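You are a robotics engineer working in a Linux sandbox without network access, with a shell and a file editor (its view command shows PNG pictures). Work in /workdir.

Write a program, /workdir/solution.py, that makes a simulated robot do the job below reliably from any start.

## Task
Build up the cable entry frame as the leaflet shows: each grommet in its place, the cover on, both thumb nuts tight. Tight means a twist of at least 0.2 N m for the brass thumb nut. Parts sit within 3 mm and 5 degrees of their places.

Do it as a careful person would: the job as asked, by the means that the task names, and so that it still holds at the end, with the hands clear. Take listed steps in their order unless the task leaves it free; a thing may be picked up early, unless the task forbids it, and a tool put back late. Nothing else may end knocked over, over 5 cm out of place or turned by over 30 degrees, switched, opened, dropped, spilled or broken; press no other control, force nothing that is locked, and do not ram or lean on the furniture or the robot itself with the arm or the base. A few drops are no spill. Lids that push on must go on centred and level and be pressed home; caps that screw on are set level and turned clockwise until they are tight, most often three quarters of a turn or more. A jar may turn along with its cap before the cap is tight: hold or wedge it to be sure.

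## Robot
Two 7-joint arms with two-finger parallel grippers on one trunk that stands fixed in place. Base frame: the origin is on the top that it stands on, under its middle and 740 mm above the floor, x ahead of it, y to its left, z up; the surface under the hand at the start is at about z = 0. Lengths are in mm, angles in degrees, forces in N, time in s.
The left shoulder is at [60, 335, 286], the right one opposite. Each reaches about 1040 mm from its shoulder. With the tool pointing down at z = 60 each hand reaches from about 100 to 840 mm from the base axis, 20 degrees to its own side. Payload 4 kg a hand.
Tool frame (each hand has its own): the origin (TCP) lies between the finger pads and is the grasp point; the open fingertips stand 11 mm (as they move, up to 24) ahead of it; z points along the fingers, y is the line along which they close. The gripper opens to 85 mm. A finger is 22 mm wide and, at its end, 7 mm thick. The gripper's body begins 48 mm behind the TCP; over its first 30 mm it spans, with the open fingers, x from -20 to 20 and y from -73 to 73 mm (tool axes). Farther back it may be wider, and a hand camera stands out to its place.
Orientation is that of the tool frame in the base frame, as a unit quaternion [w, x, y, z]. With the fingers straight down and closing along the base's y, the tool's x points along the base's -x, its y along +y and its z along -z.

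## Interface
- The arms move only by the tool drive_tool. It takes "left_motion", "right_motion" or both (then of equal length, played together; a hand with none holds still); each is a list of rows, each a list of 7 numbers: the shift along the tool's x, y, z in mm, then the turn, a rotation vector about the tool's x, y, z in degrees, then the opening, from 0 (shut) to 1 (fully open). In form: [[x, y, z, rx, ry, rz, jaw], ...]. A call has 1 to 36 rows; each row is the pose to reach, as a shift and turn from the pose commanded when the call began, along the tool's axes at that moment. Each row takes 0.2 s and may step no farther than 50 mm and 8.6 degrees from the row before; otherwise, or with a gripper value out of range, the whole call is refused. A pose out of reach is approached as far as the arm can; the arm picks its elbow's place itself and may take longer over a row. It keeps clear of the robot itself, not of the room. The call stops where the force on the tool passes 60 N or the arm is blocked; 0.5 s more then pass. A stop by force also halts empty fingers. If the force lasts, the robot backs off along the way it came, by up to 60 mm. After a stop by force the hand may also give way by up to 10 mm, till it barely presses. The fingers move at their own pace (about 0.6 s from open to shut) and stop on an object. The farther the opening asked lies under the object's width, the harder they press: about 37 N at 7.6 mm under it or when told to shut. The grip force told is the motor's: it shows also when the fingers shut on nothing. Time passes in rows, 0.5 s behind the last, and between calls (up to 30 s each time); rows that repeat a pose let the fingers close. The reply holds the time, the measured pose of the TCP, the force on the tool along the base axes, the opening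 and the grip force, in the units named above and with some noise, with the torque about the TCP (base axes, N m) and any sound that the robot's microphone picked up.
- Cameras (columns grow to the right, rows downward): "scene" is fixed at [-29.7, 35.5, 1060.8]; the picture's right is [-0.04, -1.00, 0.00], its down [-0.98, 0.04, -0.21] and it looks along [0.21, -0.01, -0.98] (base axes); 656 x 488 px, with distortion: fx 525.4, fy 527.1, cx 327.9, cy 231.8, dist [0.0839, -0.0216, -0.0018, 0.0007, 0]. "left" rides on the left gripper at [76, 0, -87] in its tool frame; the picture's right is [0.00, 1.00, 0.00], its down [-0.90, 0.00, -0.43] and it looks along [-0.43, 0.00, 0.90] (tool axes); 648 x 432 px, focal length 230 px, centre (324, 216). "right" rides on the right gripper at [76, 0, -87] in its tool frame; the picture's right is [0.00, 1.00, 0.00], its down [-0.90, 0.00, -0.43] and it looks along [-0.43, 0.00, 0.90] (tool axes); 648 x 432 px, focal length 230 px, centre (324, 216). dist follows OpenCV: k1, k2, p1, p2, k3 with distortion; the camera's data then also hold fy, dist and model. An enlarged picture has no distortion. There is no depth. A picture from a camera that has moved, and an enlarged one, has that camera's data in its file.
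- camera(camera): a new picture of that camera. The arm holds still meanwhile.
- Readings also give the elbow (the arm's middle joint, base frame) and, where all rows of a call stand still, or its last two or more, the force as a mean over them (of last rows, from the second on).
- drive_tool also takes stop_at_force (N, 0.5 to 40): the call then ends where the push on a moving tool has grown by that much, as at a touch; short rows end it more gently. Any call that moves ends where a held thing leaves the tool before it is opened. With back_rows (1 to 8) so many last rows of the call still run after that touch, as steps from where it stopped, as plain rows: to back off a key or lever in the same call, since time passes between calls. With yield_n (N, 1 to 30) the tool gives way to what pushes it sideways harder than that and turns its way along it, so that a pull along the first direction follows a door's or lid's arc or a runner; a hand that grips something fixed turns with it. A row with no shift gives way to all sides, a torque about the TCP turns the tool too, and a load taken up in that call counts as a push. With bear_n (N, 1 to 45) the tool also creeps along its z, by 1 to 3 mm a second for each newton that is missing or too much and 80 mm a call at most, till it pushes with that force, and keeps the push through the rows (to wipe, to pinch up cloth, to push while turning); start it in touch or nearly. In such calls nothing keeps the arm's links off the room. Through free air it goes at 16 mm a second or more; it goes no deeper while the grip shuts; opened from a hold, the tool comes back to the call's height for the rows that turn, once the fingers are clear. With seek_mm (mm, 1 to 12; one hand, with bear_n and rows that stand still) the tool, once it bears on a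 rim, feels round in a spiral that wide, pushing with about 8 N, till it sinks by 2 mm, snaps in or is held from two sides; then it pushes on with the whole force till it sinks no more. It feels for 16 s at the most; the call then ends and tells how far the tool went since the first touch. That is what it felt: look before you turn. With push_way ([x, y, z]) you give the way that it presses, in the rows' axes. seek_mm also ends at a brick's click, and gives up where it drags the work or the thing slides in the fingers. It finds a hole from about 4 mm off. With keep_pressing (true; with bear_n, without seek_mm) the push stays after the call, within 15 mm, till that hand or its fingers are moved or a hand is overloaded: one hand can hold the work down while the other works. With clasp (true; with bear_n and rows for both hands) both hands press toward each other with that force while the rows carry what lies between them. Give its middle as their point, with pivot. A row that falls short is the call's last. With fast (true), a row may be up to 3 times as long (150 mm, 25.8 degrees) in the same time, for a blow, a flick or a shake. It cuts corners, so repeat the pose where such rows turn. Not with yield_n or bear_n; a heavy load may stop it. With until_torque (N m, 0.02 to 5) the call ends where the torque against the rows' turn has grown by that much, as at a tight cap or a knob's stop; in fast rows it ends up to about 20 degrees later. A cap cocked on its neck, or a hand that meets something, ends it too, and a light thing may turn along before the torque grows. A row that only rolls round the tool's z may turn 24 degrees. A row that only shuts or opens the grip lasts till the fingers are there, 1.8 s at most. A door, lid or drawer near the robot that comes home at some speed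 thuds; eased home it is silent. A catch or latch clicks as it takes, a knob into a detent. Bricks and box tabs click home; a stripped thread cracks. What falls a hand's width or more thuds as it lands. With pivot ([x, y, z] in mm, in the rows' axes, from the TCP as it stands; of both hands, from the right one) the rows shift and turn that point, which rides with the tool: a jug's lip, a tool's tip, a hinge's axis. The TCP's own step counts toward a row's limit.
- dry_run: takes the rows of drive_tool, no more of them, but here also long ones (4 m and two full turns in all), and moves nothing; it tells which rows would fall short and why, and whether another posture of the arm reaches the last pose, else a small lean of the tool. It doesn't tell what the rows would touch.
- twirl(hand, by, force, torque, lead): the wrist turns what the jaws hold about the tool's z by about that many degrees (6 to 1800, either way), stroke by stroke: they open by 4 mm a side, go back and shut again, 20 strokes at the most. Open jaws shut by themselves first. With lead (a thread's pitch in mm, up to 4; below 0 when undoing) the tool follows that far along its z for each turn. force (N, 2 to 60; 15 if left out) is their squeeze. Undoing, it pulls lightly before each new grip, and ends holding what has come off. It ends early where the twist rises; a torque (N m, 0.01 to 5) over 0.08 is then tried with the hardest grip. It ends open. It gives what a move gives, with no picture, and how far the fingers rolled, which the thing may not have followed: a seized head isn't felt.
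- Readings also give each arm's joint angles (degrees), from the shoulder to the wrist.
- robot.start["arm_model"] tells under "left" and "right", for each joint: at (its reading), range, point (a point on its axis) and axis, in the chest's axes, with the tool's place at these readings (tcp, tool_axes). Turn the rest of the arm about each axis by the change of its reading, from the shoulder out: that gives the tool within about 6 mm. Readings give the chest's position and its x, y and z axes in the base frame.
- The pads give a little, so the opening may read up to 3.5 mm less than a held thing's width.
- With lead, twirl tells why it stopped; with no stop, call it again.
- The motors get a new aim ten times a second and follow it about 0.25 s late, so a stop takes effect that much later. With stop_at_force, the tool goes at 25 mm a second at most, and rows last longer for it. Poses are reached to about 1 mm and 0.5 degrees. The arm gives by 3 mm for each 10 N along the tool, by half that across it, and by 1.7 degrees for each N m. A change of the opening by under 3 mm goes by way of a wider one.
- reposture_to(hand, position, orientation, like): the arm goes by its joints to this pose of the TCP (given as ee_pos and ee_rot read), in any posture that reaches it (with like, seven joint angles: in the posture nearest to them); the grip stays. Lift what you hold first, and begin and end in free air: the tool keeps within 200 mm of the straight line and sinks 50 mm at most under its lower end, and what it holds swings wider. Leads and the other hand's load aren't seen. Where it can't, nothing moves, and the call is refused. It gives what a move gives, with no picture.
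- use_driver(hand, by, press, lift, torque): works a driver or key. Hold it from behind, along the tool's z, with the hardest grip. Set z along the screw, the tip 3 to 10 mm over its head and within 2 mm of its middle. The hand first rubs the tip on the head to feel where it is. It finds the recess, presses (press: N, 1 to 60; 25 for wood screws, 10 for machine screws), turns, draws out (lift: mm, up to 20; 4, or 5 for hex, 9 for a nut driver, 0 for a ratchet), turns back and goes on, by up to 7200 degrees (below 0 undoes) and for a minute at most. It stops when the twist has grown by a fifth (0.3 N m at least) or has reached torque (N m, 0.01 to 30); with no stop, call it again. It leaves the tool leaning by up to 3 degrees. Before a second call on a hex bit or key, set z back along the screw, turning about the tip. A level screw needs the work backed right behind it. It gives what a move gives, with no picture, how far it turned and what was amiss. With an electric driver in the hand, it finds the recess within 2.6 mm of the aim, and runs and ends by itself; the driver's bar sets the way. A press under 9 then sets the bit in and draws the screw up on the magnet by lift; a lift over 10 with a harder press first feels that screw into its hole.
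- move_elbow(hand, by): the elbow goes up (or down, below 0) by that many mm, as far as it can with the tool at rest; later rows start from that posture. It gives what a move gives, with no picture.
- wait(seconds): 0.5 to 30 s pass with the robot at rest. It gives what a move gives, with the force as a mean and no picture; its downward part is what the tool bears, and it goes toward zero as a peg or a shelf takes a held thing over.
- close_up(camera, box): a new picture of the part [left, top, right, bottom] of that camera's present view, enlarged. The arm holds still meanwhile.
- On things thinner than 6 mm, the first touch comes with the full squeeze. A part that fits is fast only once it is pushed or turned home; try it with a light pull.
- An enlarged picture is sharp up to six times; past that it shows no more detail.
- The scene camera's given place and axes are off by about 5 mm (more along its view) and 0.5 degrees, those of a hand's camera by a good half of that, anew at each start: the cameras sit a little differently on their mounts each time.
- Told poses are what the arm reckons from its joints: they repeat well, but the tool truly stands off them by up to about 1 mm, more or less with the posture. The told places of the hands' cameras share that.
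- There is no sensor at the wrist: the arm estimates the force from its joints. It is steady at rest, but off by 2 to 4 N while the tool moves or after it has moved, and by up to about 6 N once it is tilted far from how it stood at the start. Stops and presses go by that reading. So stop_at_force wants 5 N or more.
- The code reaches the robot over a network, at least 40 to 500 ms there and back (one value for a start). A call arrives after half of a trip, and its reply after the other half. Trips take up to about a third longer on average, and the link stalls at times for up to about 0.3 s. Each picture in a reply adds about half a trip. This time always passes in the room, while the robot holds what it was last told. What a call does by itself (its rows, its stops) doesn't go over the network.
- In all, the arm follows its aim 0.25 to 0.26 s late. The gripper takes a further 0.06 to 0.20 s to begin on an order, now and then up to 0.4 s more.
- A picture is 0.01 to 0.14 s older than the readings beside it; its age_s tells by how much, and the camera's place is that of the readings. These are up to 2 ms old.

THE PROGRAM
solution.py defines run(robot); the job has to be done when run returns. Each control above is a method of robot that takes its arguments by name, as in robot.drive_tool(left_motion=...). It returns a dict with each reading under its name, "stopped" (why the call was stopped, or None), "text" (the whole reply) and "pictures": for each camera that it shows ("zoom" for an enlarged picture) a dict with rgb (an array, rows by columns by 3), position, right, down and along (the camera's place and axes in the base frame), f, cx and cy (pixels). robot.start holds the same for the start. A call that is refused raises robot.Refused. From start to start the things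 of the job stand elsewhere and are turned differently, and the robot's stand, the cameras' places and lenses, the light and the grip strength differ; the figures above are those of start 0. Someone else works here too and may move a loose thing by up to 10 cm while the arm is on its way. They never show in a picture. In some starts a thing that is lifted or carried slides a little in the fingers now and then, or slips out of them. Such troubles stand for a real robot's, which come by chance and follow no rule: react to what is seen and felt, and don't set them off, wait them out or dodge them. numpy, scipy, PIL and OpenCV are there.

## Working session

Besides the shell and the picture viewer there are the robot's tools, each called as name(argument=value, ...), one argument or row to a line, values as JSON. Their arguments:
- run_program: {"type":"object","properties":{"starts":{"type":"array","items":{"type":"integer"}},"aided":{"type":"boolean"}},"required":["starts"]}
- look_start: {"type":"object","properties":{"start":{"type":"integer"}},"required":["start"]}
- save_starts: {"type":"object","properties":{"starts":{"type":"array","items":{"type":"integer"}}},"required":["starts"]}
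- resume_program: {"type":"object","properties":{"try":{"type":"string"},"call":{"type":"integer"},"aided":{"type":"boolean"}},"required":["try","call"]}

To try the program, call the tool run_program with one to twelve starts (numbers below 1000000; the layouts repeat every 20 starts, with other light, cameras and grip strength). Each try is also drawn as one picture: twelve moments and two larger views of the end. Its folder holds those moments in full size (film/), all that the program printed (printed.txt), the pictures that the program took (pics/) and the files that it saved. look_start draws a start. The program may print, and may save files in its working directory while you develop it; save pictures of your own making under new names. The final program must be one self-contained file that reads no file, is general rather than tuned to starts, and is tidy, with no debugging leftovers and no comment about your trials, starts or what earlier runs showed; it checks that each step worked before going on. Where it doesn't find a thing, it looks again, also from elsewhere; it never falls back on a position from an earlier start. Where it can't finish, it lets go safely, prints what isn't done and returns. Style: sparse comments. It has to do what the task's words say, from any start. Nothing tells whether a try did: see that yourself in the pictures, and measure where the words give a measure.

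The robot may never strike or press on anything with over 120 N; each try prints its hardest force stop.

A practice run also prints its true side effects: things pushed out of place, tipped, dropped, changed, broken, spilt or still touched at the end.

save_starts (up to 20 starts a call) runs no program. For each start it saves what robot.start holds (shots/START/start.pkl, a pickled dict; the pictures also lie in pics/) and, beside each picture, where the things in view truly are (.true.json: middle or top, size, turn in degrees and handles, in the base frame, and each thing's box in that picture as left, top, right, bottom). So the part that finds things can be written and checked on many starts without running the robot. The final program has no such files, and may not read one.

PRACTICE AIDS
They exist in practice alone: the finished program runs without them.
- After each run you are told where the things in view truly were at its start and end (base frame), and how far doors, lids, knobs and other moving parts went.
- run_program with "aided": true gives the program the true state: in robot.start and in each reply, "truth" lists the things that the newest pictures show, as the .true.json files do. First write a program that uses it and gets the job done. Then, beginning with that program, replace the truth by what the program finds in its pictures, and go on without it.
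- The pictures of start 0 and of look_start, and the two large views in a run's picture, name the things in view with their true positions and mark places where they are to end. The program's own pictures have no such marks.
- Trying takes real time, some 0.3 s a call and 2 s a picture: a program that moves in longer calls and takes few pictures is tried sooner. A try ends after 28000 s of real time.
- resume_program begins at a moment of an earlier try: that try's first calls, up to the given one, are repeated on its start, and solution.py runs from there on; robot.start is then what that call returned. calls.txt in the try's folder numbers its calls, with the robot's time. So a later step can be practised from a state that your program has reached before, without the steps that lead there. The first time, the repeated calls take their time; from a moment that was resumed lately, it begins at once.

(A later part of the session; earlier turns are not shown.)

run_program(
  starts=[24,25,27,29,30,31,32,34,36,37,38,39],
)

```text
start 24: the program ran to its end; ended at 829 s after 650 calls; force stops 0; side effects: none; picture: runs/013_start24/film.png
truly, at the start (base frame, mm): grey grommet middle [152.0, 86.0, 12.0], turned 71.0 degrees; blue grommet middle [157.0, 448.0, 12.0], turned -1.0 degrees; black grommet middle [444.0, 451.0, 12.0], turned -67.0 degrees; grey grommet middle [207.0, 395.0, 12.0], turned 36.0 degrees; red grommet middle [226.0, 59.0, 12.0], turned -127.0 degrees; green grommet middle [232.0, 193.0, 12.0], turned -168.0 degrees; red grommet middle [184.0, -32.0, 12.0], turned -14.0 degrees; grey grommet middle [412.0, 67.0, 12.0], turned -64.0 degrees; blue grommet middle [430.0, -195.0, 12.0], turned -173.0 degrees; black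 grommet middle [138.0, -261.0, 12.0], turned 170.0 degrees; frame cover middle [491.0, 368.0, 7.0], turned 179.0 degrees; brass thumb nut middle [309.0, -182.0, 12.0], turned -9.0 degrees; brass thumb nut middle [415.0, -84.0, 8.0], turned -142.0 degrees; leaflet middle [564.0, 100.0, 133.0], turned -86.0 degrees; white parts tray middle [310.0, 325.0, 6.0], turned -90.0 degrees; white parts tray middle [310.0, -145.0, 6.0], turned -90.0 degrees
truly, at the end (base frame, mm): grey grommet middle [310.0, 64.0, 44.0], turned 90.0 degrees; blue grommet middle [310.0, 64.0, 67.0], turned -90.0 degrees; black grommet middle [310.0, 90.0, 44.0], turned -90.0 degrees; grey grommet middle [310.0, 90.0, 67.0], turned 90.0 degrees; red grommet middle [310.0, 38.0, 44.0], turned 90.0 degrees; green grommet middle [310.0, 142.0, 67.0], turned -90.0 degrees; red grommet middle [310.0, 116.0, 67.0], turned -90.0 degrees; grey grommet middle [310.0, 142.0, 44.0], turned -90.0 degrees; blue grommet middle [310.0, 116.0, 44.0], turned -90.0 degrees; black grommet middle [310.0, 38.0, 67.0], turned -90.0 degrees; frame cover middle [310.0, 91.0, 85.0], turned 90.0 degrees; brass thumb nut middle [309.0, -182.0, 12.0], turned -15.0 degrees; brass thumb nut middle [310.0, 165.0, 104.0], turned -161.0 degrees; white parts tray middle [310.0, 325.0, 6.0], turned -90.0 degrees; notebook middle [605.0, 510.0, 7.0], turned 6.0 degrees; clear cover middle [340.0, -840.0, 23.0], turned -90.0 degrees
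The leaflet shows, from the mark on: bottom row grey blue black grey red - top row green red grey blue black
Looking again: the grey grommet is not where it was seen
Looking again: the right hand stopped: stopped in row 2 (right hand): the held thing left the tool; the commanded pose is now the measured one
Looking again: there is no free spot for the nut
Looking again: there is no free spot for the nut
Looking again: there is no free spot for the nut
Looking again: there is no free spot for the nut
Looking again: there is no free spot for the nut
Looking again: there is no free spot for the nut
Looking again: there is no free spot for the nut
Looking again: there is no free spot for the nut
Looking again: there is no free spot for the nut
Looking again: there is no free spot for the nut
Looking again: there is no free spot for the nut
The hands are not clear: there is no free spot for the nut
Not done, still to be fitted: nut, nut
t 829 cpu 100 looks 112 mem 340

start 25: the program ran to its end; ended at 995 s after 691 calls; force stops 0; side effects: none; picture: runs/013_start25/film.png
truly, at the start (base frame, mm): grey grommet middle [191.0, -7.0, 12.0], turned -88.0 degrees; blue grommet middle [396.0, -32.0, 12.0], turned 61.0 degrees; black grommet middle [234.0, -15.0, 12.0], turned 39.0 degrees; grey grommet middle [388.0, 36.0, 12.0], turned -126.0 degrees; red grommet middle [381.0, -423.0, 12.0], turned -90.0 degrees; green grommet middle [297.0, 231.0, 16.0], turned 103.0 degrees; red grommet middle [123.0, 201.0, 12.0], turned 25.0 degrees; grey grommet middle [486.0, 185.0, 12.0], turned -45.0 degrees; blue grommet middle [381.0, -144.0, 12.0], turned -47.0 degrees; black grommet middle [176.0, -297.0, 12.0], turned 107.0 degrees; frame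 cover middle [435.0, 209.0, 7.0], turned -96.0 degrees; brass thumb nut middle [431.0, -144.0, 8.0], turned -54.0 degrees; brass thumb nut middle [225.0, -321.0, 10.0], turned -108.0 degrees; leaflet middle [604.0, -85.0, 133.0], turned -85.0 degrees; white parts tray middle [310.0, 175.0, 6.0], turned -90.0 degrees; white parts tray middle [305.0, -290.0, 6.0], turned -89.0 degrees
truly, at the end (base frame, mm): grey grommet middle [310.0, -86.0, 44.0], turned -90.0 degrees; blue grommet middle [310.0, -34.0, 44.0], turned 90.0 degrees; black grommet middle [310.0, -60.0, 44.0], turned 90.0 degrees; grey grommet middle [310.0, -8.0, 44.0], turned -90.0 degrees; red grommet middle [310.0, -34.0, 67.0], turned -90.0 degrees; green grommet middle [310.0, -8.0, 67.0], turned 90.0 degrees; red grommet middle [310.0, -112.0, 44.0], turned 90.0 degrees; grey grommet middle [310.0, -60.0, 67.0], turned -90.0 degrees; blue grommet middle [310.0, -86.0, 67.0], turned -90.0 degrees; black grommet middle [310.0, -112.0, 67.0], turned 90.0 degrees; frame cover middle [310.0, -61.0, 85.0], turned -90.0 degrees; brass thumb nut middle [310.0, 15.0, 104.0], turned -150.0 degrees; brass thumb nut middle [396.0, -68.0, 8.0], turned -105.0 degrees; white parts tray middle [309.0, -290.0, 6.0], turned -88.0 degrees
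The leaflet shows, from the mark on: bottom row grey blue black grey red - top row green red grey blue black
Looking again: the left hand stopped: stopped in row 2 (left hand): the held thing left the tool; the commanded pose is now the measured one
Looking again: no hand gets at the nut
Looking again: the fingers missed the nut
Looking again: the left hand stopped: stopped in row 3 (left hand): the held thing left the tool; the commanded pose is now the measured one
Looking again: nothing is seen of: nut, nut
Looking again: nothing is seen of: nut, nut
Looking again: the nut is not where it was seen
Looking again: no hand gets at the nut
Looking again: no hand gets at the nut
Looking again: the left hand stopped: it fell short of its goal
Looking again: the left hand stopped: it fell short of its goal
Looking again: the right hand stopped: it fell short of its goal
Looking again: the right hand stopped: it fell short of its goal
Not done, still to be fitted: nut, nut
t 995 cpu 266 looks 153 mem 342

start 27: the program ran to its end; ended at 919 s after 369 calls; force stops 0; side effects: none; picture: runs/013_start27/film.png
truly, at the start (base frame, mm): grey grommet middle [322.0, -50.0, 12.0], turned 87.0 degrees; blue grommet middle [368.0, 85.0, 12.0], turned 9.0 degrees; black grommet middle [187.0, 379.0, 12.0], turned -59.0 degrees; grey grommet middle [363.0, 21.0, 12.0], turned 64.0 degrees; red grommet middle [368.0, -298.0, 12.0], turned -88.0 degrees; green grommet middle [370.0, -76.0, 12.0], turned 179.0 degrees; red grommet middle [221.0, 190.0, 16.0], turned -115.0 degrees; grey grommet middle [65.0, 139.0, 12.0], turned -7.0 degrees; blue grommet middle [159.0, -47.0, 12.0], turned -27.0 degrees; black grommet middle [171.0, 42.0, 12.0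], turned 123.0 degrees; frame cover middle [397.0, 250.0, 7.0], turned 103.0 degrees; brass thumb nut middle [304.0, 32.0, 9.0], turned -166.0 degrees; brass thumb nut middle [138.0, -206.0, 8.0], turned 9.0 degrees; leaflet middle [530.0, -100.0, 133.0], turned -96.0 degrees; white parts tray middle [260.0, -245.0, 6.0], turned -90.0 degrees; white parts tray middle [263.0, 216.0, 6.0], turned -100.0 degrees
truly, at the end (base frame, mm): grey grommet middle [260.0, -10.0, 67.0], turned -90.0 degrees; blue grommet middle [260.0, -36.0, 67.0], turned 90.0 degrees; black grommet middle [260.0, -62.0, 67.0], turned -90.0 degrees; grey grommet middle [260.0, 42.0, 44.0], turned 90.0 degrees; red grommet middle [260.0, -62.0, 44.0], turned -90.0 degrees; green grommet middle [260.0, 42.0, 67.0], turned -90.0 degrees; red grommet middle [260.0, 16.0, 67.0], turned -90.0 degrees; grey grommet middle [260.0, -36.0, 44.0], turned -90.0 degrees; blue grommet middle [260.0, 16.0, 44.0], turned -90.0 degrees; black grommet middle [260.0, -10.0, 44.0], turned 90.0 degrees; frame cover middle [260.0, -11.0, 85.0], turned 90.0 degrees; brass thumb nut middle [260.0, -85.0, 99.0], turned 16.0 degrees; brass thumb nut middle [260.0, 65.0, 99.0], turned 101.0 degrees; notebook middle [555.0, 410.0, 7.0], turned 6.0 degrees; white parts tray middle [260.0, -245.0, 6.0], turned -90.0 degrees; white parts tray middle [263.0, 216.0, 6.0], turned -100.0 degrees
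The leaflet shows, from the mark on: bottom row grey blue black grey red - top row green red grey blue black
Looking again: the nut is not where it was seen
Looking again: nothing is seen of: nut
Done: all grommets are in place, the cover is on and both nuts are tight.
t 919 cpu 73 looks 75 mem 333

start 29: the program ran to its end; ended at 895 s after 479 calls; force stops 0; side effects: none; picture: runs/013_start29/film.png
truly, at the start (base frame, mm): grey grommet middle [361.0, 83.0, 12.0], turned 24.0 degrees; blue grommet middle [360.0, 200.0, 12.0], turned 48.0 degrees; black grommet middle [176.0, -51.0, 12.0], turned 11.0 degrees; grey grommet middle [81.0, 154.0, 12.0], turned -86.0 degrees; red grommet middle [392.0, -253.0, 12.0], turned 8.0 degrees; green grommet middle [142.0, 73.0, 12.0], turned 57.0 degrees; red grommet middle [160.0, 358.0, 12.0], turned -163.0 degrees; grey grommet middle [116.0, 440.0, 12.0], turned 108.0 degrees; blue grommet middle [109.0, -209.0, 12.0], turned -122.0 degrees; black grommet middle [345.0, -6.0, 12.0], turned -175.0 degrees; frame cover middle [424.0, 353.0, 7.0], turned -91.0 degrees; brass thumb nut middle [313.0, -133.0, 12.0], turned 90.0 degrees; brass thumb nut middle [141.0, -110.0, 8.0], turned 116.0 degrees; leaflet middle [531.0, 11.0, 133.0], turned -85.0 degrees; white parts tray middle [260.0, 275.0, 6.0], turned -90.0 degrees; white parts tray middle [260.0, -195.0, 6.0], turned -90.0 degrees
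truly, at the end (base frame, mm): grey grommet middle [260.0, 92.0, 44.0], turned 90.0 degrees; blue grommet middle [260.0, 66.0, 44.0], turned 90.0 degrees; black grommet middle [260.0, -12.0, 67.0], turned 90.0 degrees; grey grommet middle [260.0, 14.0, 44.0], turned -90.0 degrees; red grommet middle [260.0, -12.0, 44.0], turned 90.0 degrees; green grommet middle [260.0, 92.0, 67.0], turned 90.0 degrees; red grommet middle [260.0, 66.0, 67.0], turned 90.0 degrees; grey grommet middle [260.0, 40.0, 67.0], turned -90.0 degrees; blue grommet middle [260.0, 14.0, 67.0], turned 90.0 degrees; black grommet middle [260.0, 40.0, 44.0], turned 90.0 degrees; frame cover middle [260.0, 40.0, 85.0], turned -90.0 degrees; brass thumb nut middle [313.0, -132.0, 12.0], turned 104.0 degrees; brass thumb nut middle [260.0, 115.0, 99.0], turned -93.0 degrees; white parts tray middle [260.0, 275.0, 6.0], turned -90.0 degrees; notebook middle [555.0, 460.0, 7.0], turned 6.0 degrees
The leaflet shows, from the mark on: bottom row grey blue black grey red - top row green red grey blue black
Looking again: the red grommet is not where it was seen
Looking again: the nut does not come tight
Looking again: there is no free spot for the nut
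Looking again: there is no free spot for the nut
Looking again: there is no free spot for the nut
Looking again: there is no free spot for the nut
Looking again: there is no free spot for the nut
Looking again: there is no free spot for the nut
Looking again: there is no free spot for the nut
Looking again: there is no free spot for the nut
Looking again: there is no free spot for the nut
Looking again: there is no free spot for the nut
Looking again: there is no free spot for the nut
The hands are not clear: there is no free spot for the nut
Not done, still to be fitted: nut, nut
t 895 cpu 99 looks 93 mem 340

start 30: the program ran to its end; ended at 931 s after 326 calls; force stops 0; side effects: none; picture: runs/013_start30/film.png
truly, at the start (base frame, mm): grey grommet middle [112.0, -168.0, 12.0], turned -161.0 degrees; blue grommet middle [196.0, 89.0, 12.0], turned 16.0 degrees; black grommet middle [436.0, 306.0, 12.0], turned -86.0 degrees; grey grommet middle [106.0, 235.0, 12.0], turned -155.0 degrees; red grommet middle [187.0, -267.0, 12.0], turned -133.0 degrees; green grommet middle [335.0, 111.0, 12.0], turned -176.0 degrees; red grommet middle [130.0, 133.0, 12.0], turned -48.0 degrees; grey grommet middle [401.0, 427.0, 12.0], turned -14.0 degrees; blue grommet middle [390.0, -197.0, 12.0], turned -80.0 degrees; black grommet middle [317.0, -59.0, 16.0], turned 141.0 degrees; frame cover middle [375.0, 303.0, 7.0], turned -89.0 degrees; brass thumb nut middle [335.0, 35.0, 8.0], turned 153.0 degrees; brass thumb nut middle [136.0, -67.0, 8.0], turned -152.0 degrees; leaflet middle [539.0, -4.0, 133.0], turned -96.0 degrees; white parts tray middle [276.0, -125.0, 6.0], turned -88.0 degrees; white parts tray middle [260.0, 325.0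, 6.0], turned -90.0 degrees
truly, at the end (base frame, mm): grey grommet middle [260.0, 142.0, 44.0], turned 90.0 degrees; blue grommet middle [260.0, 116.0, 44.0], turned 90.0 degrees; black grommet middle [260.0, 90.0, 44.0], turned -90.0 degrees; grey grommet middle [260.0, 90.0, 67.0], turned 90.0 degrees; red grommet middle [260.0, 116.0, 67.0], turned 90.0 degrees; green grommet middle [260.0, 142.0, 67.0], turned -90.0 degrees; red grommet middle [260.0, 38.0, 44.0], turned -90.0 degrees; grey grommet middle [260.0, 64.0, 44.0], turned -90.0 degrees; blue grommet middle [260.0, 64.0, 67.0], turned -90.0 degrees; black grommet middle [260.0, 38.0, 67.0], turned 90.0 degrees; frame cover middle [260.0, 90.0, 85.0], turned -90.0 degrees; brass thumb nut middle [260.0, 165.0, 99.0], turned -130.0 degrees; brass thumb nut middle [260.0, 15.0, 99.0], turned 32.0 degrees; white parts tray middle [260.0, 325.0, 6.0], turned -90.0 degrees; notebook middle [555.0, 510.0, 7.0], turned 6.0 degrees; clear cover middle [290.0, -840.0, 23.0], turned -90.0 degrees
The leaflet shows, from the mark on: bottom row grey blue black grey red - top row green red grey blue black
Done: all grommets are in place, the cover is on and both nuts are tight.
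t 931 cpu 40 looks 56 mem 305

start 31: the program ran to its end; ended at 946 s after 502 calls; force stops 0; side effects: none; picture: runs/013_start31/film.png
truly, at the start (base frame, mm): grey grommet middle [221.0, -95.0, 12.0], turned -69.0 degrees; blue grommet middle [200.0, 386.0, 12.0], turned -131.0 degrees; black grommet middle [116.0, 245.0, 12.0], turned 48.0 degrees; grey grommet middle [381.0, 136.0, 12.0], turned 32.0 degrees; red grommet middle [353.0, -72.0, 16.0], turned 27.0 degrees; green grommet middle [444.0, 279.0, 12.0], turned -34.0 degrees; red grommet middle [220.0, 187.0, 12.0], turned 52.0 degrees; grey grommet middle [381.0, 199.0, 12.0], turned -142.0 degrees; blue grommet middle [177.0, 265.0, 12.0], turned 56.0 degrees; black grommet middle [405.0, 66.0, 12.0], turned 95.0 degrees; frame cover middle [288.0, 579.0, 7.0], turned -158.0 degrees; brass thumb nut middle [426.0, 157.0, 8.0], turned -91.0 degrees; brass thumb nut middle [187.0, 135.0, 8.0], turned 47.0 degrees; white parts tray middle [350.0, -71.0, 6.0], turned -77.0 degrees; leaflet middle [586.0, 61.0, 133.0], turned -94.0 degrees; white parts tray middle [310.0, 425.0, 6.0], turned -90.0 degrees
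truly, at the end (base frame, mm): grey grommet middle [310.0, 190.0, 67.0], turned -90.0 degrees; blue grommet middle [310.0, 216.0, 44.0], turned 90.0 degrees; black grommet middle [310.0, 138.0, 67.0], turned -90.0 degrees; grey grommet middle [310.0, 242.0, 44.0], turned 90.0 degrees; red grommet middle [310.0, 216.0, 67.0], turned 90.0 degrees; green grommet middle [310.0, 242.0, 67.0], turned -90.0 degrees; red grommet middle [310.0, 138.0, 44.0], turned 90.0 degrees; grey grommet middle [310.0, 164.0, 44.0], turned -90.0 degrees; blue grommet middle [310.0, 164.0, 67.0], turned 90.0 degrees; black grommet middle [310.0, 190.0, 44.0], turned 90.0 degrees; frame cover middle [310.0, 190.0, 85.0], turned 90.0 degrees; brass thumb nut middle [310.0, 265.0, 99.0], turned 76.0 degrees; brass thumb nut middle [188.0, 136.0, 8.0], turned 46.0 degrees; white parts tray middle [310.0, 425.0, 6.0], turned -90.0 degrees; clear cover middle [340.0, -740.0, 23.0], turned -90.0 degrees
The leaflet shows, from the mark on: bottom row grey blue black grey red - top row green red grey blue black
Looking again: the nut does not come tight
Looking again: there is no free spot for the nut
Looking again: there is no free spot for the nut
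Looking again: there is no free spot for the nut
Looking again: there is no free spot for the nut
Looking again: there is no free spot for the nut
Looking again: there is no free spot for the nut
Looking again: there is no free spot for the nut
Looking again: there is no free spot for the nut
Looking again: there is no free spot for the nut
Looking again: there is no free spot for the nut
Looking again: there is no free spot for the nut
Looking again: there is no free spot for the nut
The hands are not clear: there is no free spot for the nut
Not done, still to be fitted: nut, nut
t 946 cpu 70 looks 90 mem 328

start 32: the program ran to its end; ended at 1036 s after 336 calls; force stops 0; side effects: none; picture: runs/013_start32/film.png
truly, at the start (base frame, mm): grey grommet middle [351.0, 32.0, 12.0], turned 162.0 degrees; blue grommet middle [143.0, -140.0, 12.0], turned -53.0 degrees; black grommet middle [381.0, 361.0, 12.0], turned 59.0 degrees; grey grommet middle [49.0, 246.0, 12.0], turned -156.0 degrees; red grommet middle [465.0, -273.0, 12.0], turned 148.0 degrees; green grommet middle [380.0, 141.0, 12.0], turned -59.0 degrees; red grommet middle [423.0, 85.0, 12.0], turned -133.0 degrees; grey grommet middle [172.0, -65.0, 12.0], turned -95.0 degrees; blue grommet middle [363.0, 97.0, 12.0], turned -89.0 degrees; black grommet middle [374.0, -328.0, 12.0], turned 163.0 degrees; frame cover middle [315.0, 436.0, 7.0], turned -8.0 degrees; brass thumb nut middle [168.0, 8.0, 8.0], turned -153.0 degrees; brass thumb nut middle [306.0, 81.0, 9.0], turned -43.0 degrees; leaflet middle [561.0, -23.0, 133.0], turned -92.0 degrees; white parts tray middle [260.0, -195.0, 6.0], turned -90.0 degrees; notebook middle [555.0, 460.0, 7.0], turned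 6.0 degrees
truly, at the end (base frame, mm): grey grommet middle [260.0, 14.0, 44.0], turned 90.0 degrees; blue grommet middle [260.0, 14.0, 67.0], turned -90.0 degrees; black grommet middle [260.0, -12.0, 67.0], turned 90.0 degrees; grey grommet middle [260.0, 40.0, 67.0], turned 90.0 degrees; red grommet middle [260.0, 66.0, 67.0], turned -90.0 degrees; green grommet middle [260.0, 92.0, 67.0], turned -90.0 degrees; red grommet middle [260.0, -12.0, 44.0], turned -90.0 degrees; grey grommet middle [260.0, 92.0, 44.0], turned -90.0 degrees; blue grommet middle [260.0, 66.0, 44.0], turned -90.0 degrees; black grommet middle [260.0, 40.0, 44.0], turned -90.0 degrees; frame cover middle [261.0, 39.0, 85.0], turned -90.0 degrees; brass thumb nut middle [260.0, 115.0, 99.0], turned -18.0 degrees; brass thumb nut middle [260.0, -35.0, 99.0], turned -26.0 degrees; white parts tray middle [260.0, 275.0, 6.0], turned -90.0 degrees; notebook middle [555.0, 460.0, 7.0], turned 6.0 degrees
The leaflet shows, from the mark on: bottom row grey blue black grey red - top row green red grey blue black
Done: all grommets are in place, the cover is on and both nuts are tight.
t 1036 cpu 46 looks 58 mem 305

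start 34: the program ran to its end; ended at 1288 s after 583 calls; force stops 0; side effects: none; picture: runs/013_start34/film.png
truly, at the start (base frame, mm): grey grommet middle [317.0, -367.0, 16.0], turned 66.0 degrees; blue grommet middle [371.0, 234.0, 12.0], turned -84.0 degrees; black grommet middle [154.0, -138.0, 12.0], turned -41.0 degrees; grey grommet middle [152.0, -78.0, 12.0], turned 169.0 degrees; red grommet middle [111.0, -250.0, 12.0], turned 115.0 degrees; green grommet middle [277.0, 300.0, 12.0], turned 121.0 degrees; red grommet middle [354.0, -189.0, 12.0], turned -7.0 degrees; grey grommet middle [150.0, 128.0, 12.0], turned 59.0 degrees; blue grommet middle [205.0, -98.0, 12.0], turned -118.0 degrees; black grommet middle [297.0, -424.0, 16.0], turned 103.0 degrees; frame cover middle [378.0, 83.0, 7.0], turned 82.0 degrees; brass thumb nut middle [189.0, -303.0, 10.0], turned 152.0 degrees; brass thumb nut middle [401.0, -446.0, 8.0], turned -162.0 degrees; leaflet middle [555.0, -179.0, 133.0], turned -88.0 degrees; white parts tray middle [264.0, -355.0, 6.0], turned -97.0 degrees
truly, at the end (base frame, mm): grey grommet middle [260.0, -136.0, 44.0], turned 90.0 degrees; blue grommet middle [260.0, -84.0, 44.0], turned -90.0 degrees; black grommet middle [260.0, -110.0, 44.0], turned -90.0 degrees; grey grommet middle [260.0, -58.0, 44.0], turned -90.0 degrees; red grommet middle [260.0, -84.0, 67.0], turned -90.0 degrees; green grommet middle [260.0, -58.0, 67.0], turned 90.0 degrees; red grommet middle [260.0, -162.0, 44.0], turned -90.0 degrees; grey grommet middle [260.0, -110.0, 67.0], turned 90.0 degrees; blue grommet middle [260.0, -136.0, 67.0], turned 90.0 degrees; black grommet middle [260.0, -162.0, 67.0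], turned 90.0 degrees; frame cover middle [261.0, -110.0, 85.0], turned 90.0 degrees; brass thumb nut middle [260.0, -185.0, 104.0], turned -75.0 degrees; brass thumb nut middle [260.0, -35.0, 99.0], turned 107.0 degrees; white parts tray middle [265.0, -355.0, 6.0], turned -97.0 degrees
The leaflet shows, from the mark on: bottom row grey blue black grey red - top row green red grey blue black
Looking again: the grey grommet is not where it was seen
Looking again: the left hand stopped: it fell short of its goal
Looking again: the left hand stopped: stopped in row 3 (left hand): the held thing left the tool; the commanded pose is now the measured one
Looking again: nothing is seen of: nut
Looking again: nothing is seen of: nut
Looking again: nothing is seen of: nut
Looking again: nothing is seen of: nut
Looking again: nothing is seen of: nut
Looking again: nothing is seen of: nut
Looking again: nothing is seen of: nut
Looking again: the nut is not where it was seen
Looking again: nothing is seen of: nut
Looking again: nothing is seen of: nut
Not done, still to be fitted: nut
t 1288 cpu 205 looks 153 mem 341

start 36: the program ran to its end; ended at 2791 s after 1907 calls; force stops 0; side effects: none; picture: runs/013_start36/film.png
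truly, at the start (base frame, mm): grey grommet middle [379.0, -20.0, 12.0], turned -114.0 degrees; blue grommet middle [246.0, 281.0, 16.0], turned 147.0 degrees; black grommet middle [273.0, 6.0, 12.0], turned 88.0 degrees; grey grommet middle [225.0, 375.0, 12.0], turned 94.0 degrees; red grommet middle [203.0, -395.0, 12.0], turned 0.0 degrees; green grommet middle [330.0, 276.0, 12.0], turned -81.0 degrees; red grommet middle [97.0, 112.0, 12.0], turned -5.0 degrees; grey grommet middle [191.0, 285.0, 16.0], turned 67.0 degrees; blue grommet middle [329.0, -36.0, 12.0], turned 176.0 degrees; black grommet middle [115.0, 31.0, 12.0], turned 155.0 degrees; frame cover middle [378.0, 150.0, 7.0], turned -89.0 degrees; brass thumb nut middle [360.0, -209.0, 8.0], turned 23.0 degrees; brass thumb nut middle [325.0, -83.0, 8.0], turned -24.0 degrees; leaflet middle [517.0, -46.0, 133.0], turned -93.0 degrees; notebook middle [505.0, 410.0, 7.0], turned 6.0 degrees; white parts tray middle [210.0, -245.0, 6.0], turned -90.0 degrees
truly, at the end (base frame, mm): grey grommet middle [210.0, 42.0, 44.0], turned -90.0 degrees; blue grommet middle [210.0, -36.0, 67.0], turned 90.0 degrees; black grommet middle [210.0, -10.0, 44.0], turned 90.0 degrees; grey grommet middle [210.0, -36.0, 44.0], turned 90.0 degrees; red grommet middle [210.0, 16.0, 67.0], turned 90.0 degrees; green grommet middle [210.0, 42.0, 67.0], turned -90.0 degrees; red grommet middle [210.0, -62.0, 44.0], turned 90.0 degrees; grey grommet middle [210.0, -10.0, 67.0], turned 90.0 degrees; blue grommet middle [210.0, 16.0, 44.0], turned 90.0 degrees; black grommet middle [210.0, -62.0, 67.0], turned 90.0 degrees; frame cover middle [210.0, -10.0, 85.0], turned -90.0 degrees; brass thumb nut middle [301.0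, 5.0, 8.0], turned -120.0 degrees; brass thumb nut middle [210.0, 65.0, 99.0], turned 68.0 degrees; notebook middle [505.0, 410.0, 7.0], turned 6.0 degrees; white parts tray middle [210.0, -245.0, 6.0], turned -90.0 degrees; white parts tray middle [210.0, 225.0, 6.0], turned -90.0 degrees
The leaflet shows, from the mark on: bottom row grey blue black grey red - top row green red grey blue black
Looking again: the nut does not come tight
Looking again: there is no free spot for the nut
Looking again: there is no free spot for the nut
Looking again: the left hand stopped: stopped in row 7 (left hand): the held thing left the tool; the commanded pose is now the measured one
Looking again: the right hand stopped: stopped in row 2 (right hand): the held thing left the tool; the commanded pose is now the measured one
Looking again: the nut is not where it was seen
Looking again: the right hand stopped: stopped in row 1 (right hand): the held thing left the tool; the commanded pose is now the measured one
Looking again: the left hand stopped: stopped in row 1 (left hand): the held thing left the tool; the commanded pose is now the measured one
Looking again: the right hand stopped: stopped in row 12 (right hand): the held thing left the tool; the commanded pose is now the measured one
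Not done, still to be fitted: nut, nut
t 2791 cpu 329 looks 317 mem 347

start 37: the program ran to its end; ended at 1402 s after 614 calls; force stops 0; side effects: none; picture: runs/013_start37/film.png
truly, at the start (base frame, mm): grey grommet middle [394.0, -43.0, 12.0], turned 135.0 degrees; blue grommet middle [193.0, -112.0, 12.0], turned 85.0 degrees; black grommet middle [358.0, 201.0, 16.0], turned 14.0 degrees; grey grommet middle [415.0, 44.0, 12.0], turned 57.0 degrees; red grommet middle [357.0, -512.0, 12.0], turned -143.0 degrees; green grommet middle [83.0, 103.0, 12.0], turned -142.0 degrees; red grommet middle [379.0, -162.0, 12.0], turned -121.0 degrees; grey grommet middle [174.0, 122.0, 12.0], turned -78.0 degrees; blue grommet middle [377.0, -238.0, 12.0], turned 94.0 degrees; black grommet middle [71.0, -166.0, 12.0], turned -146.0 degrees; frame cover middle [562.0, 84.0, 7.0], turned -178.0 degrees; brass thumb nut middle [261.0, -288.0, 12.0], turned 35.0 degrees; brass thumb nut middle [185.0, -450.0, 8.0], turned 35.0 degrees; leaflet middle [566.0, -248.0, 133.0], turned -98.0 degrees; white parts tray middle [310.0, -345.0, 6.0], turned -90.0 degrees; white parts tray middle [319.0, 163.0, 6.0], turned -92.0 degrees
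truly, at the end (base frame, mm): grey grommet middle [310.0, -58.0, 44.0], turned 90.0 degrees; blue grommet middle [310.0, -136.0, 67.0], turned 90.0 degrees; black grommet middle [310.0, -162.0, 67.0], turned 90.0 degrees; grey grommet middle [310.0, -136.0, 44.0], turned 90.0 degrees; red grommet middle [310.0, -84.0, 67.0], turned -90.0 degrees; green grommet middle [310.0, -58.0, 67.0], turned -90.0 degrees; red grommet middle [310.0, -162.0, 44.0], turned -90.0 degrees; grey grommet middle [310.0, -110.0, 67.0], turned -90.0 degrees; blue grommet middle [310.0, -84.0, 44.0], turned 90.0 degrees; black grommet middle [310.0, -110.0, 44.0], turned -90.0 degrees; frame cover middle [310.0, -111.0, 85.0], turned 90.0 degrees; brass thumb nut middle [310.0, -35.0, 99.0], turned 75.0 degrees; brass thumb nut middle [310.0, -185.0, 99.0], turned 165.0 degrees; white parts tray middle [310.0, -345.0, 6.0], turned -90.0 degrees
The leaflet shows, from the mark on: bottom row grey blue black grey red - top row green red grey blue black
Looking again: the nut does not come tight
Looking again: nothing is seen of: nut
Looking again: nothing is seen of: nut
Looking again: nothing is seen of: nut
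Looking again: nothing is seen of: nut
Looking again: nothing is seen of: nut
Looking again: the nut is not where it was seen
Looking again: the nut is not where it was seen
Looking again: the nut is not where it was seen
Looking again: the nut is not where it was seen
Looking again: the nut is not where it was seen
Looking again: the nut is not where it was seen
Looking again: the nut is not where it was seen
Not done, still to be fitted: nut
t 1402 cpu 203 looks 160 mem 330

start 38: the program ran to its end; ended at 1663 s after 1473 calls; force stops 0; side effects: none; picture: runs/013_start38/film.png
truly, at the start (base frame, mm): grey grommet middle [218.0, -129.0, 12.0], turned 6.0 degrees; blue grommet middle [387.0, -76.0, 12.0], turned -46.0 degrees; black grommet middle [383.0, -140.0, 12.0], turned 62.0 degrees; grey grommet middle [88.0, 82.0, 12.0], turned -171.0 degrees; red grommet middle [304.0, -420.0, 12.0], turned 46.0 degrees; green grommet middle [212.0, 263.0, 12.0], turned -20.0 degrees; red grommet middle [577.0, 107.0, 12.0], turned 67.0 degrees; grey grommet middle [303.0, 246.0, 16.0], turned -4.0 degrees; blue grommet middle [158.0, -185.0, 12.0], turned 105.0 degrees; black grommet middle [261.0, -332.0, 12.0], turned 90.0 degrees; frame cover middle [493.0, 181.0, 7.0], turned -17.0 degrees; brass thumb nut middle [226.0, -41.0, 8.0], turned 143.0 degrees; brass thumb nut middle [341.0, -291.0, 12.0], turned -45.0 degrees; white parts tray middle [338.0, -280.0, 6.0], turned -82.0 degrees; leaflet middle [549.0, -165.0, 133.0], turned -87.0 degrees
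truly, at the end (base frame, mm): grey grommet middle [310.0, -8.0, 44.0], turned 90.0 degrees; blue grommet middle [310.0, -34.0, 44.0], turned -90.0 degrees; black grommet middle [310.0, -60.0, 44.0], turned 90.0 degrees; grey grommet middle [310.0, -60.0, 67.0], turned -90.0 degrees; red grommet middle [310.0, -34.0, 67.0], turned 90.0 degrees; green grommet middle [310.0, -8.0, 67.0], turned -90.0 degrees; red grommet middle [310.0, -112.0, 44.0], turned -90.0 degrees; grey grommet middle [310.0, -86.0, 44.0], turned -90.0 degrees; blue grommet middle [310.0, -86.0, 67.0], turned 90.0 degrees; black grommet middle [310.0, -112.0, 67.0], turned 90.0 degrees; frame cover middle [310.0, -61.0, 85.0], turned -90.0 degrees; brass thumb nut middle [171.0, -10.0, 8.0], turned -23.0 degrees; brass thumb nut middle [396.0, -116.0, 8.0], turned 0.0 degrees; white parts tray middle [338.0, -280.0, 6.0], turned -82.0 degrees
The leaflet shows, from the mark on: bottom row grey blue black grey red - top row green red grey blue black
Looking again: the grey grommet is not where it was seen
Looking again: the right hand stopped: it fell short of its goal
Looking again: the right hand stopped: it fell short of its goal
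Looking again: the left hand stopped: stopped in row 7 (left hand): the held thing left the tool; the commanded pose is now the measured one
Not done, still to be fitted: nut, nut
t 1663 cpu 166 looks 182 mem 335

start 39: the program ran to its end; ended at 1001 s after 519 calls; force stops 0; side effects: none; picture: runs/013_start39/film.png
truly, at the start (base frame, mm): grey grommet middle [166.0, -358.0, 12.0], turned -95.0 degrees; blue grommet middle [428.0, 233.0, 12.0], turned 25.0 degrees; black grommet middle [259.0, 219.0, 16.0], turned -15.0 degrees; grey grommet middle [442.0, 177.0, 12.0], turned -155.0 degrees; red grommet middle [233.0, 16.0, 12.0], turned -55.0 degrees; green grommet middle [85.0, 200.0, 12.0], turned 179.0 degrees; red grommet middle [207.0, -133.0, 12.0], turned -153.0 degrees; grey grommet middle [406.0, 97.0, 12.0], turned -37.0 degrees; blue grommet middle [411.0, -224.0, 12.0], turned 16.0 degrees; black grommet middle [294.0, -435.0, 12.0], turned -135.0 degrees; frame cover middle [413.0, -72.0, 7.0], turned 79.0 degrees; brass thumb nut middle [141.0, -248.0, 8.0], turned 1.0 degrees; brass thumb nut middle [288.0, -406.0, 8.0], turned -91.0 degrees; leaflet middle [568.0, -134.0, 133.0], turned -94.0 degrees; white parts tray middle [310.0, -294.0, 6.0], turned -90.0 degrees
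truly, at the end (base frame, mm): grey grommet middle [310.0, -60.0, 67.0], turned -90.0 degrees; blue grommet middle [310.0, -86.0, 67.0], turned -90.0 degrees; black grommet middle [310.0, -60.0, 44.0], turned -90.0 degrees; grey grommet middle [310.0, -8.0, 44.0], turned -90.0 degrees; red grommet middle [310.0, -34.0, 67.0], turned -90.0 degrees; green grommet middle [310.0, -8.0, 67.0], turned 90.0 degrees; red grommet middle [310.0, -112.0, 44.0], turned -90.0 degrees; grey grommet middle [310.0, -86.0, 44.0], turned -90.0 degrees; blue grommet middle [310.0, -34.0, 44.0], turned 90.0 degrees; black grommet middle [310.0, -112.0, 67.0], turned -90.0 degrees; frame cover middle [310.0, -60.0, 85.0], turned 90.0 degrees; brass thumb nut middle [310.0, 15.0, 99.0], turned 42.0 degrees; brass thumb nut middle [288.0, -406.0, 8.0], turned -88.0 degrees; white parts tray middle [310.0, -294.0, 6.0], turned -90.0 degrees
The leaflet shows, from the mark on: bottom row grey blue black grey red - top row green red grey blue black
Looking again: the right hand stopped: stopped in row 2 (right hand): the force on the tool changed by as much as was asked; the commanded pose now lies on the row's line, as far along as the tool got
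Looking again: the right hand stopped: stopped in row 2 (right hand): the force on the tool changed by as much as was asked; the commanded pose now lies on the row's line, as far along as the tool got
Looking again: the nut does not come tight
Looking again: there is no free spot for the nut
Looking again: there is no free spot for the nut
Looking again: there is no free spot for the nut
Looking again: there is no free spot for the nut
Looking again: there is no free spot for the nut
Looking again: there is no free spot for the nut
Looking again: there is no free spot for the nut
Looking again: there is no free spot for the nut
Looking again: there is no free spot for the nut
Looking again: there is no free spot for the nut
The hands are not clear: there is no free spot for the nut
Not done, still to be fitted: nut, nut
t 1001 cpu 99 looks 102 mem 348
```

```bash
cd /workdir; cat > tmp/nl.sh <<'E'
#!/bin/sh
# nut summary
for s in "$@"; do echo "== $s"; awk '/choose \(<nut/{p=1} p' runs/*_start$s/log.txt | grep "twirl\|start_thread\|PRINT\|height_in\|= insert\|measure_load\|> take\|left the tool" | sed 's/the twist at the wrist rose to the torque asked for/TWIST/; s/yaw[-0-9.]* //g; s/ s1.00//g' | cut -c1-150 | uniq -f3 | head -${N:-22}; done
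E
chmod +x tmp/nl.sh; N=17 tmp/nl.sh 29 31 37 39
```

```text
== 29
 525.9    74 > take (<grasp left [[ 139.5 -109.9   29.3] h90.0 [-0.2  0.5]] w25 j39 direct=True>, <nut [ 139.6 -110.1    7.9] z[0.0, -0.01, 1.0]>)
 540.7    74   = measure_load [ 0.1 -0.  20.9] lean [0.5 0.1]
 554.8    74   = start_thread True
 554.8    74   = insert True
 616.4    75   twirl 720 0.35 [259.2, 114.6, 127.7] 720.0 6 None 
 675.7    75   twirl 720 0.35 [259.2, 114.3, 127.6] 720.0 6 None 
 722.8    75   twirl 720 0.35 [259.2, 115.0, 130.9] 470.0 4 the grip shut on nothing 
 724.9    75   twirl 90 0.35 [259.3, 115.2, 130.9] 0.0 0 the jaws are shut, and hold nothing 
 738.0    75 PRINT Looking again: the nut does not come tight
 772.3    89 > take (<grasp right [[ 312.4 -134.1   39.6] h-90.0 [0.2 0.1]] w25 j39 direct=True>, <nut [ 312.5 -134.    11.2] z[0.0, 0.0, 1.0]>)
 784.4    89   = measure_load [ 0.5 -0.  28.3] lean [-0.4 -0. ]
 801.7    89   = start_thread False
 811.6    89   = measure_load [ 0.5 -0.  18. ] lean [-0.3  0. ]
 822.5    90   = measure_load [ 0.3 -0.  16.5] lean [-0.2  0.2]
 822.5    90   = insert False
 822.5    90   = measure_load [ 0.6 -0.  16.1] lean [-0.5  0.3]
 830.8    90 PRINT Looking again: there is no free spot for the nut
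== 31
 503.0    45 > take (<grasp left [[426.  157.5  28.5] h90.0 [-0.1  0.1]] w25 j39 direct=True>, <nut [426.  157.5   7.1] z[0.0, -0.0, 1.0]>)
 517.9    45   = measure_load [ 0.5  0.1 19.7] lean [-0.8 -0.2]
 536.0    45   = start_thread True
 536.0    45   = insert True
 600.0    45   twirl 720 0.35 [309.9, 265.2, 126.3] 720.0 6 None 
 659.8    45   twirl 720 0.35 [310.1, 265.5, 124.9] 720.0 6 None 
 712.2    45   twirl 720 0.35 [310.2, 265.6, 125.2] 493.0 6 TWIST 
 721.6    45   twirl 90 0.35 [310.4, 265.3, 126.3] 90.0 2 None 
 760.9    45   twirl 720 0.35 [309.8, 265.9, 130.3] 118.0 4 the grip shut on nothing 
 763.0    45   twirl 90 0.35 [309.8, 265.9, 130.3] 0.0 0 the jaws are shut, and hold nothing 
 771.7    45 PRINT Looking again: the nut does not come tight
 806.5    57 > take (<grasp right [[187.3 135.1  29.3] h-90.0 [ 0.  -0.3]] w25 j39 direct=True>, <nut [187.3 135.    7.9] z[0.0, -0.01, 1.0]>)
 819.1    58   = measure_load [ 0.7  0.  21.3] lean [-0.7  0.1]
 829.9    58   = measure_load [ 0.3 -0.  15.9] lean [-0.8  0.2]
 829.9    58   = insert False
 829.9    58   = measure_load [ 0.4 -0.  15.8] lean [-0.7  0.2]
 842.9    59 > take (<grasp right [[187.6 135.1  30.1] h-90.0 [-0.1  0.2]] w25 j39 direct=True>, <nut [187.5 135.2   8.7] z[-0.0, 0.0, 1.0]>)
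== 37
 358.1    38 > take (<grasp left [[ 260.5 -287.8   37.8] h180.0 [-0.1  0.2]] w25 j39 direct=True>, <nut [ 260.6 -287.8   11.3] z[0.0, 0.0, 1.0]>)
 369.0    38   = measure_load [ 0.8 -0.  25.2] lean [-1.4  0. ]
 387.1    38   = start_thread True
 387.1    38   = insert True
 449.1    38   twirl 720 0.35 [309.8, -34.7, 126.5] 720.0 5 None 
 507.6    38   twirl 720 0.35 [310.4, -34.7, 125.7] 720.0 5 None 
 559.9    38   twirl 720 0.35 [309.7, -34.1, 124.9] 478.0 5 TWIST 
 571.5    38   twirl 90 0.35 [309.9, -33.9, 124.8] 1.0 2 TWIST 
 574.0    38   = height_in_seat 0.78
 581.7    42 > take (<grasp left [[ 185.4 -438.8   27.8] h90.0 [-0.  29.9]] w25 j39 direct=False>, <nut [ 185.5 -449.4    6.8] z[0.0, 0.0, 1.0]>)
 589.4    42   = measure_load [-1.9  0.  23.2] lean [33.1 -0.1]
 602.7    43 > take (<grasp left [[ 227.8 -188.9   28.6] h90.0 [-0.3  0.6]] w25 j39 direct=True>, <nut [ 228.  -189.1    7.2] z[0.01, -0.01, 1.0]>)
 616.1    44   = measure_load [ 0.  -0.  20.6] lean [0.1 0.1]
 634.8    44   = start_thread True
 634.8    44   = insert True
 696.7    44   twirl 720 0.35 [309.7, -184.7, 126.6] 720.0 5 None 
 755.2    44   twirl 720 0.35 [309.2, -185.0, 125.4] 720.0 5 None 
== 39
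 532.5    76 > take (<grasp left [[ 145.1 -247.7   28.3] h180.0 [  0.1 -14.8]] w25 j39 direct=False>, <nut [ 140.2 -247.8    7.5] z[0.0, -0.0, 1.0]>)
 540.0    77   = measure_load [ 0.2 -0.  21.1] lean [-15.   -0.1]
 549.8    78 > take (<grasp left [[ 203.4 -163.2   29.3] h165.0 [-0.4 -0. ]] w25 j39 direct=True>, <nut [ 203.4 -163.     7.9] z[0.0, 0.01, 1.0]>)
 560.6    78   = measure_load [-0.3  0.  22.1] lean [-0.3 -0.1]
 573.6    78   = start_thread True
 573.6    78   = insert True
 639.4    78   twirl 720 0.35 [310.0, 14.8, 125.0] 720.0 6 None 
 698.0    78   twirl 720 0.35 [310.4, 14.8, 123.4] 720.0 6 None 
 754.3    78   twirl 720 0.35 [309.9, 14.8, 123.3] 534.0 6 it turns too hard, or the strokes slip, at about 0.27 N m 
 769.4    78   twirl 90 0.35 [309.9, 14.2, 124.0] 90.0 2 None 
 797.9    78   twirl 720 0.35 [309.1, 14.9, 124.7] 108.0 3 it turns too hard, or the strokes slip, at about 0.28 N m 
 806.0    78   twirl 90 0.35 [309.4, 14.7, 125.1] 90.0 2 None 
 849.9    78   twirl 720 0.35 [309.6, 14.8, 127.1] 265.0 4 it turns too hard, or the strokes slip, at about 0.29 N m 
 867.0    78   twirl 90 0.35 [306.2, 13.7, 130.5] 41.0 1 the grip shut on nothing 
 869.1    78   twirl 90 0.35 [306.2, 13.6, 130.5] 0.0 0 the jaws are shut, and hold nothing 
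 871.2    78   twirl 90 0.35 [306.1, 13.6, 130.5] 0.0 0 the jaws are shut, and hold nothing 
 871.2    78 PRINT Looking again: the nut does not come tight
```

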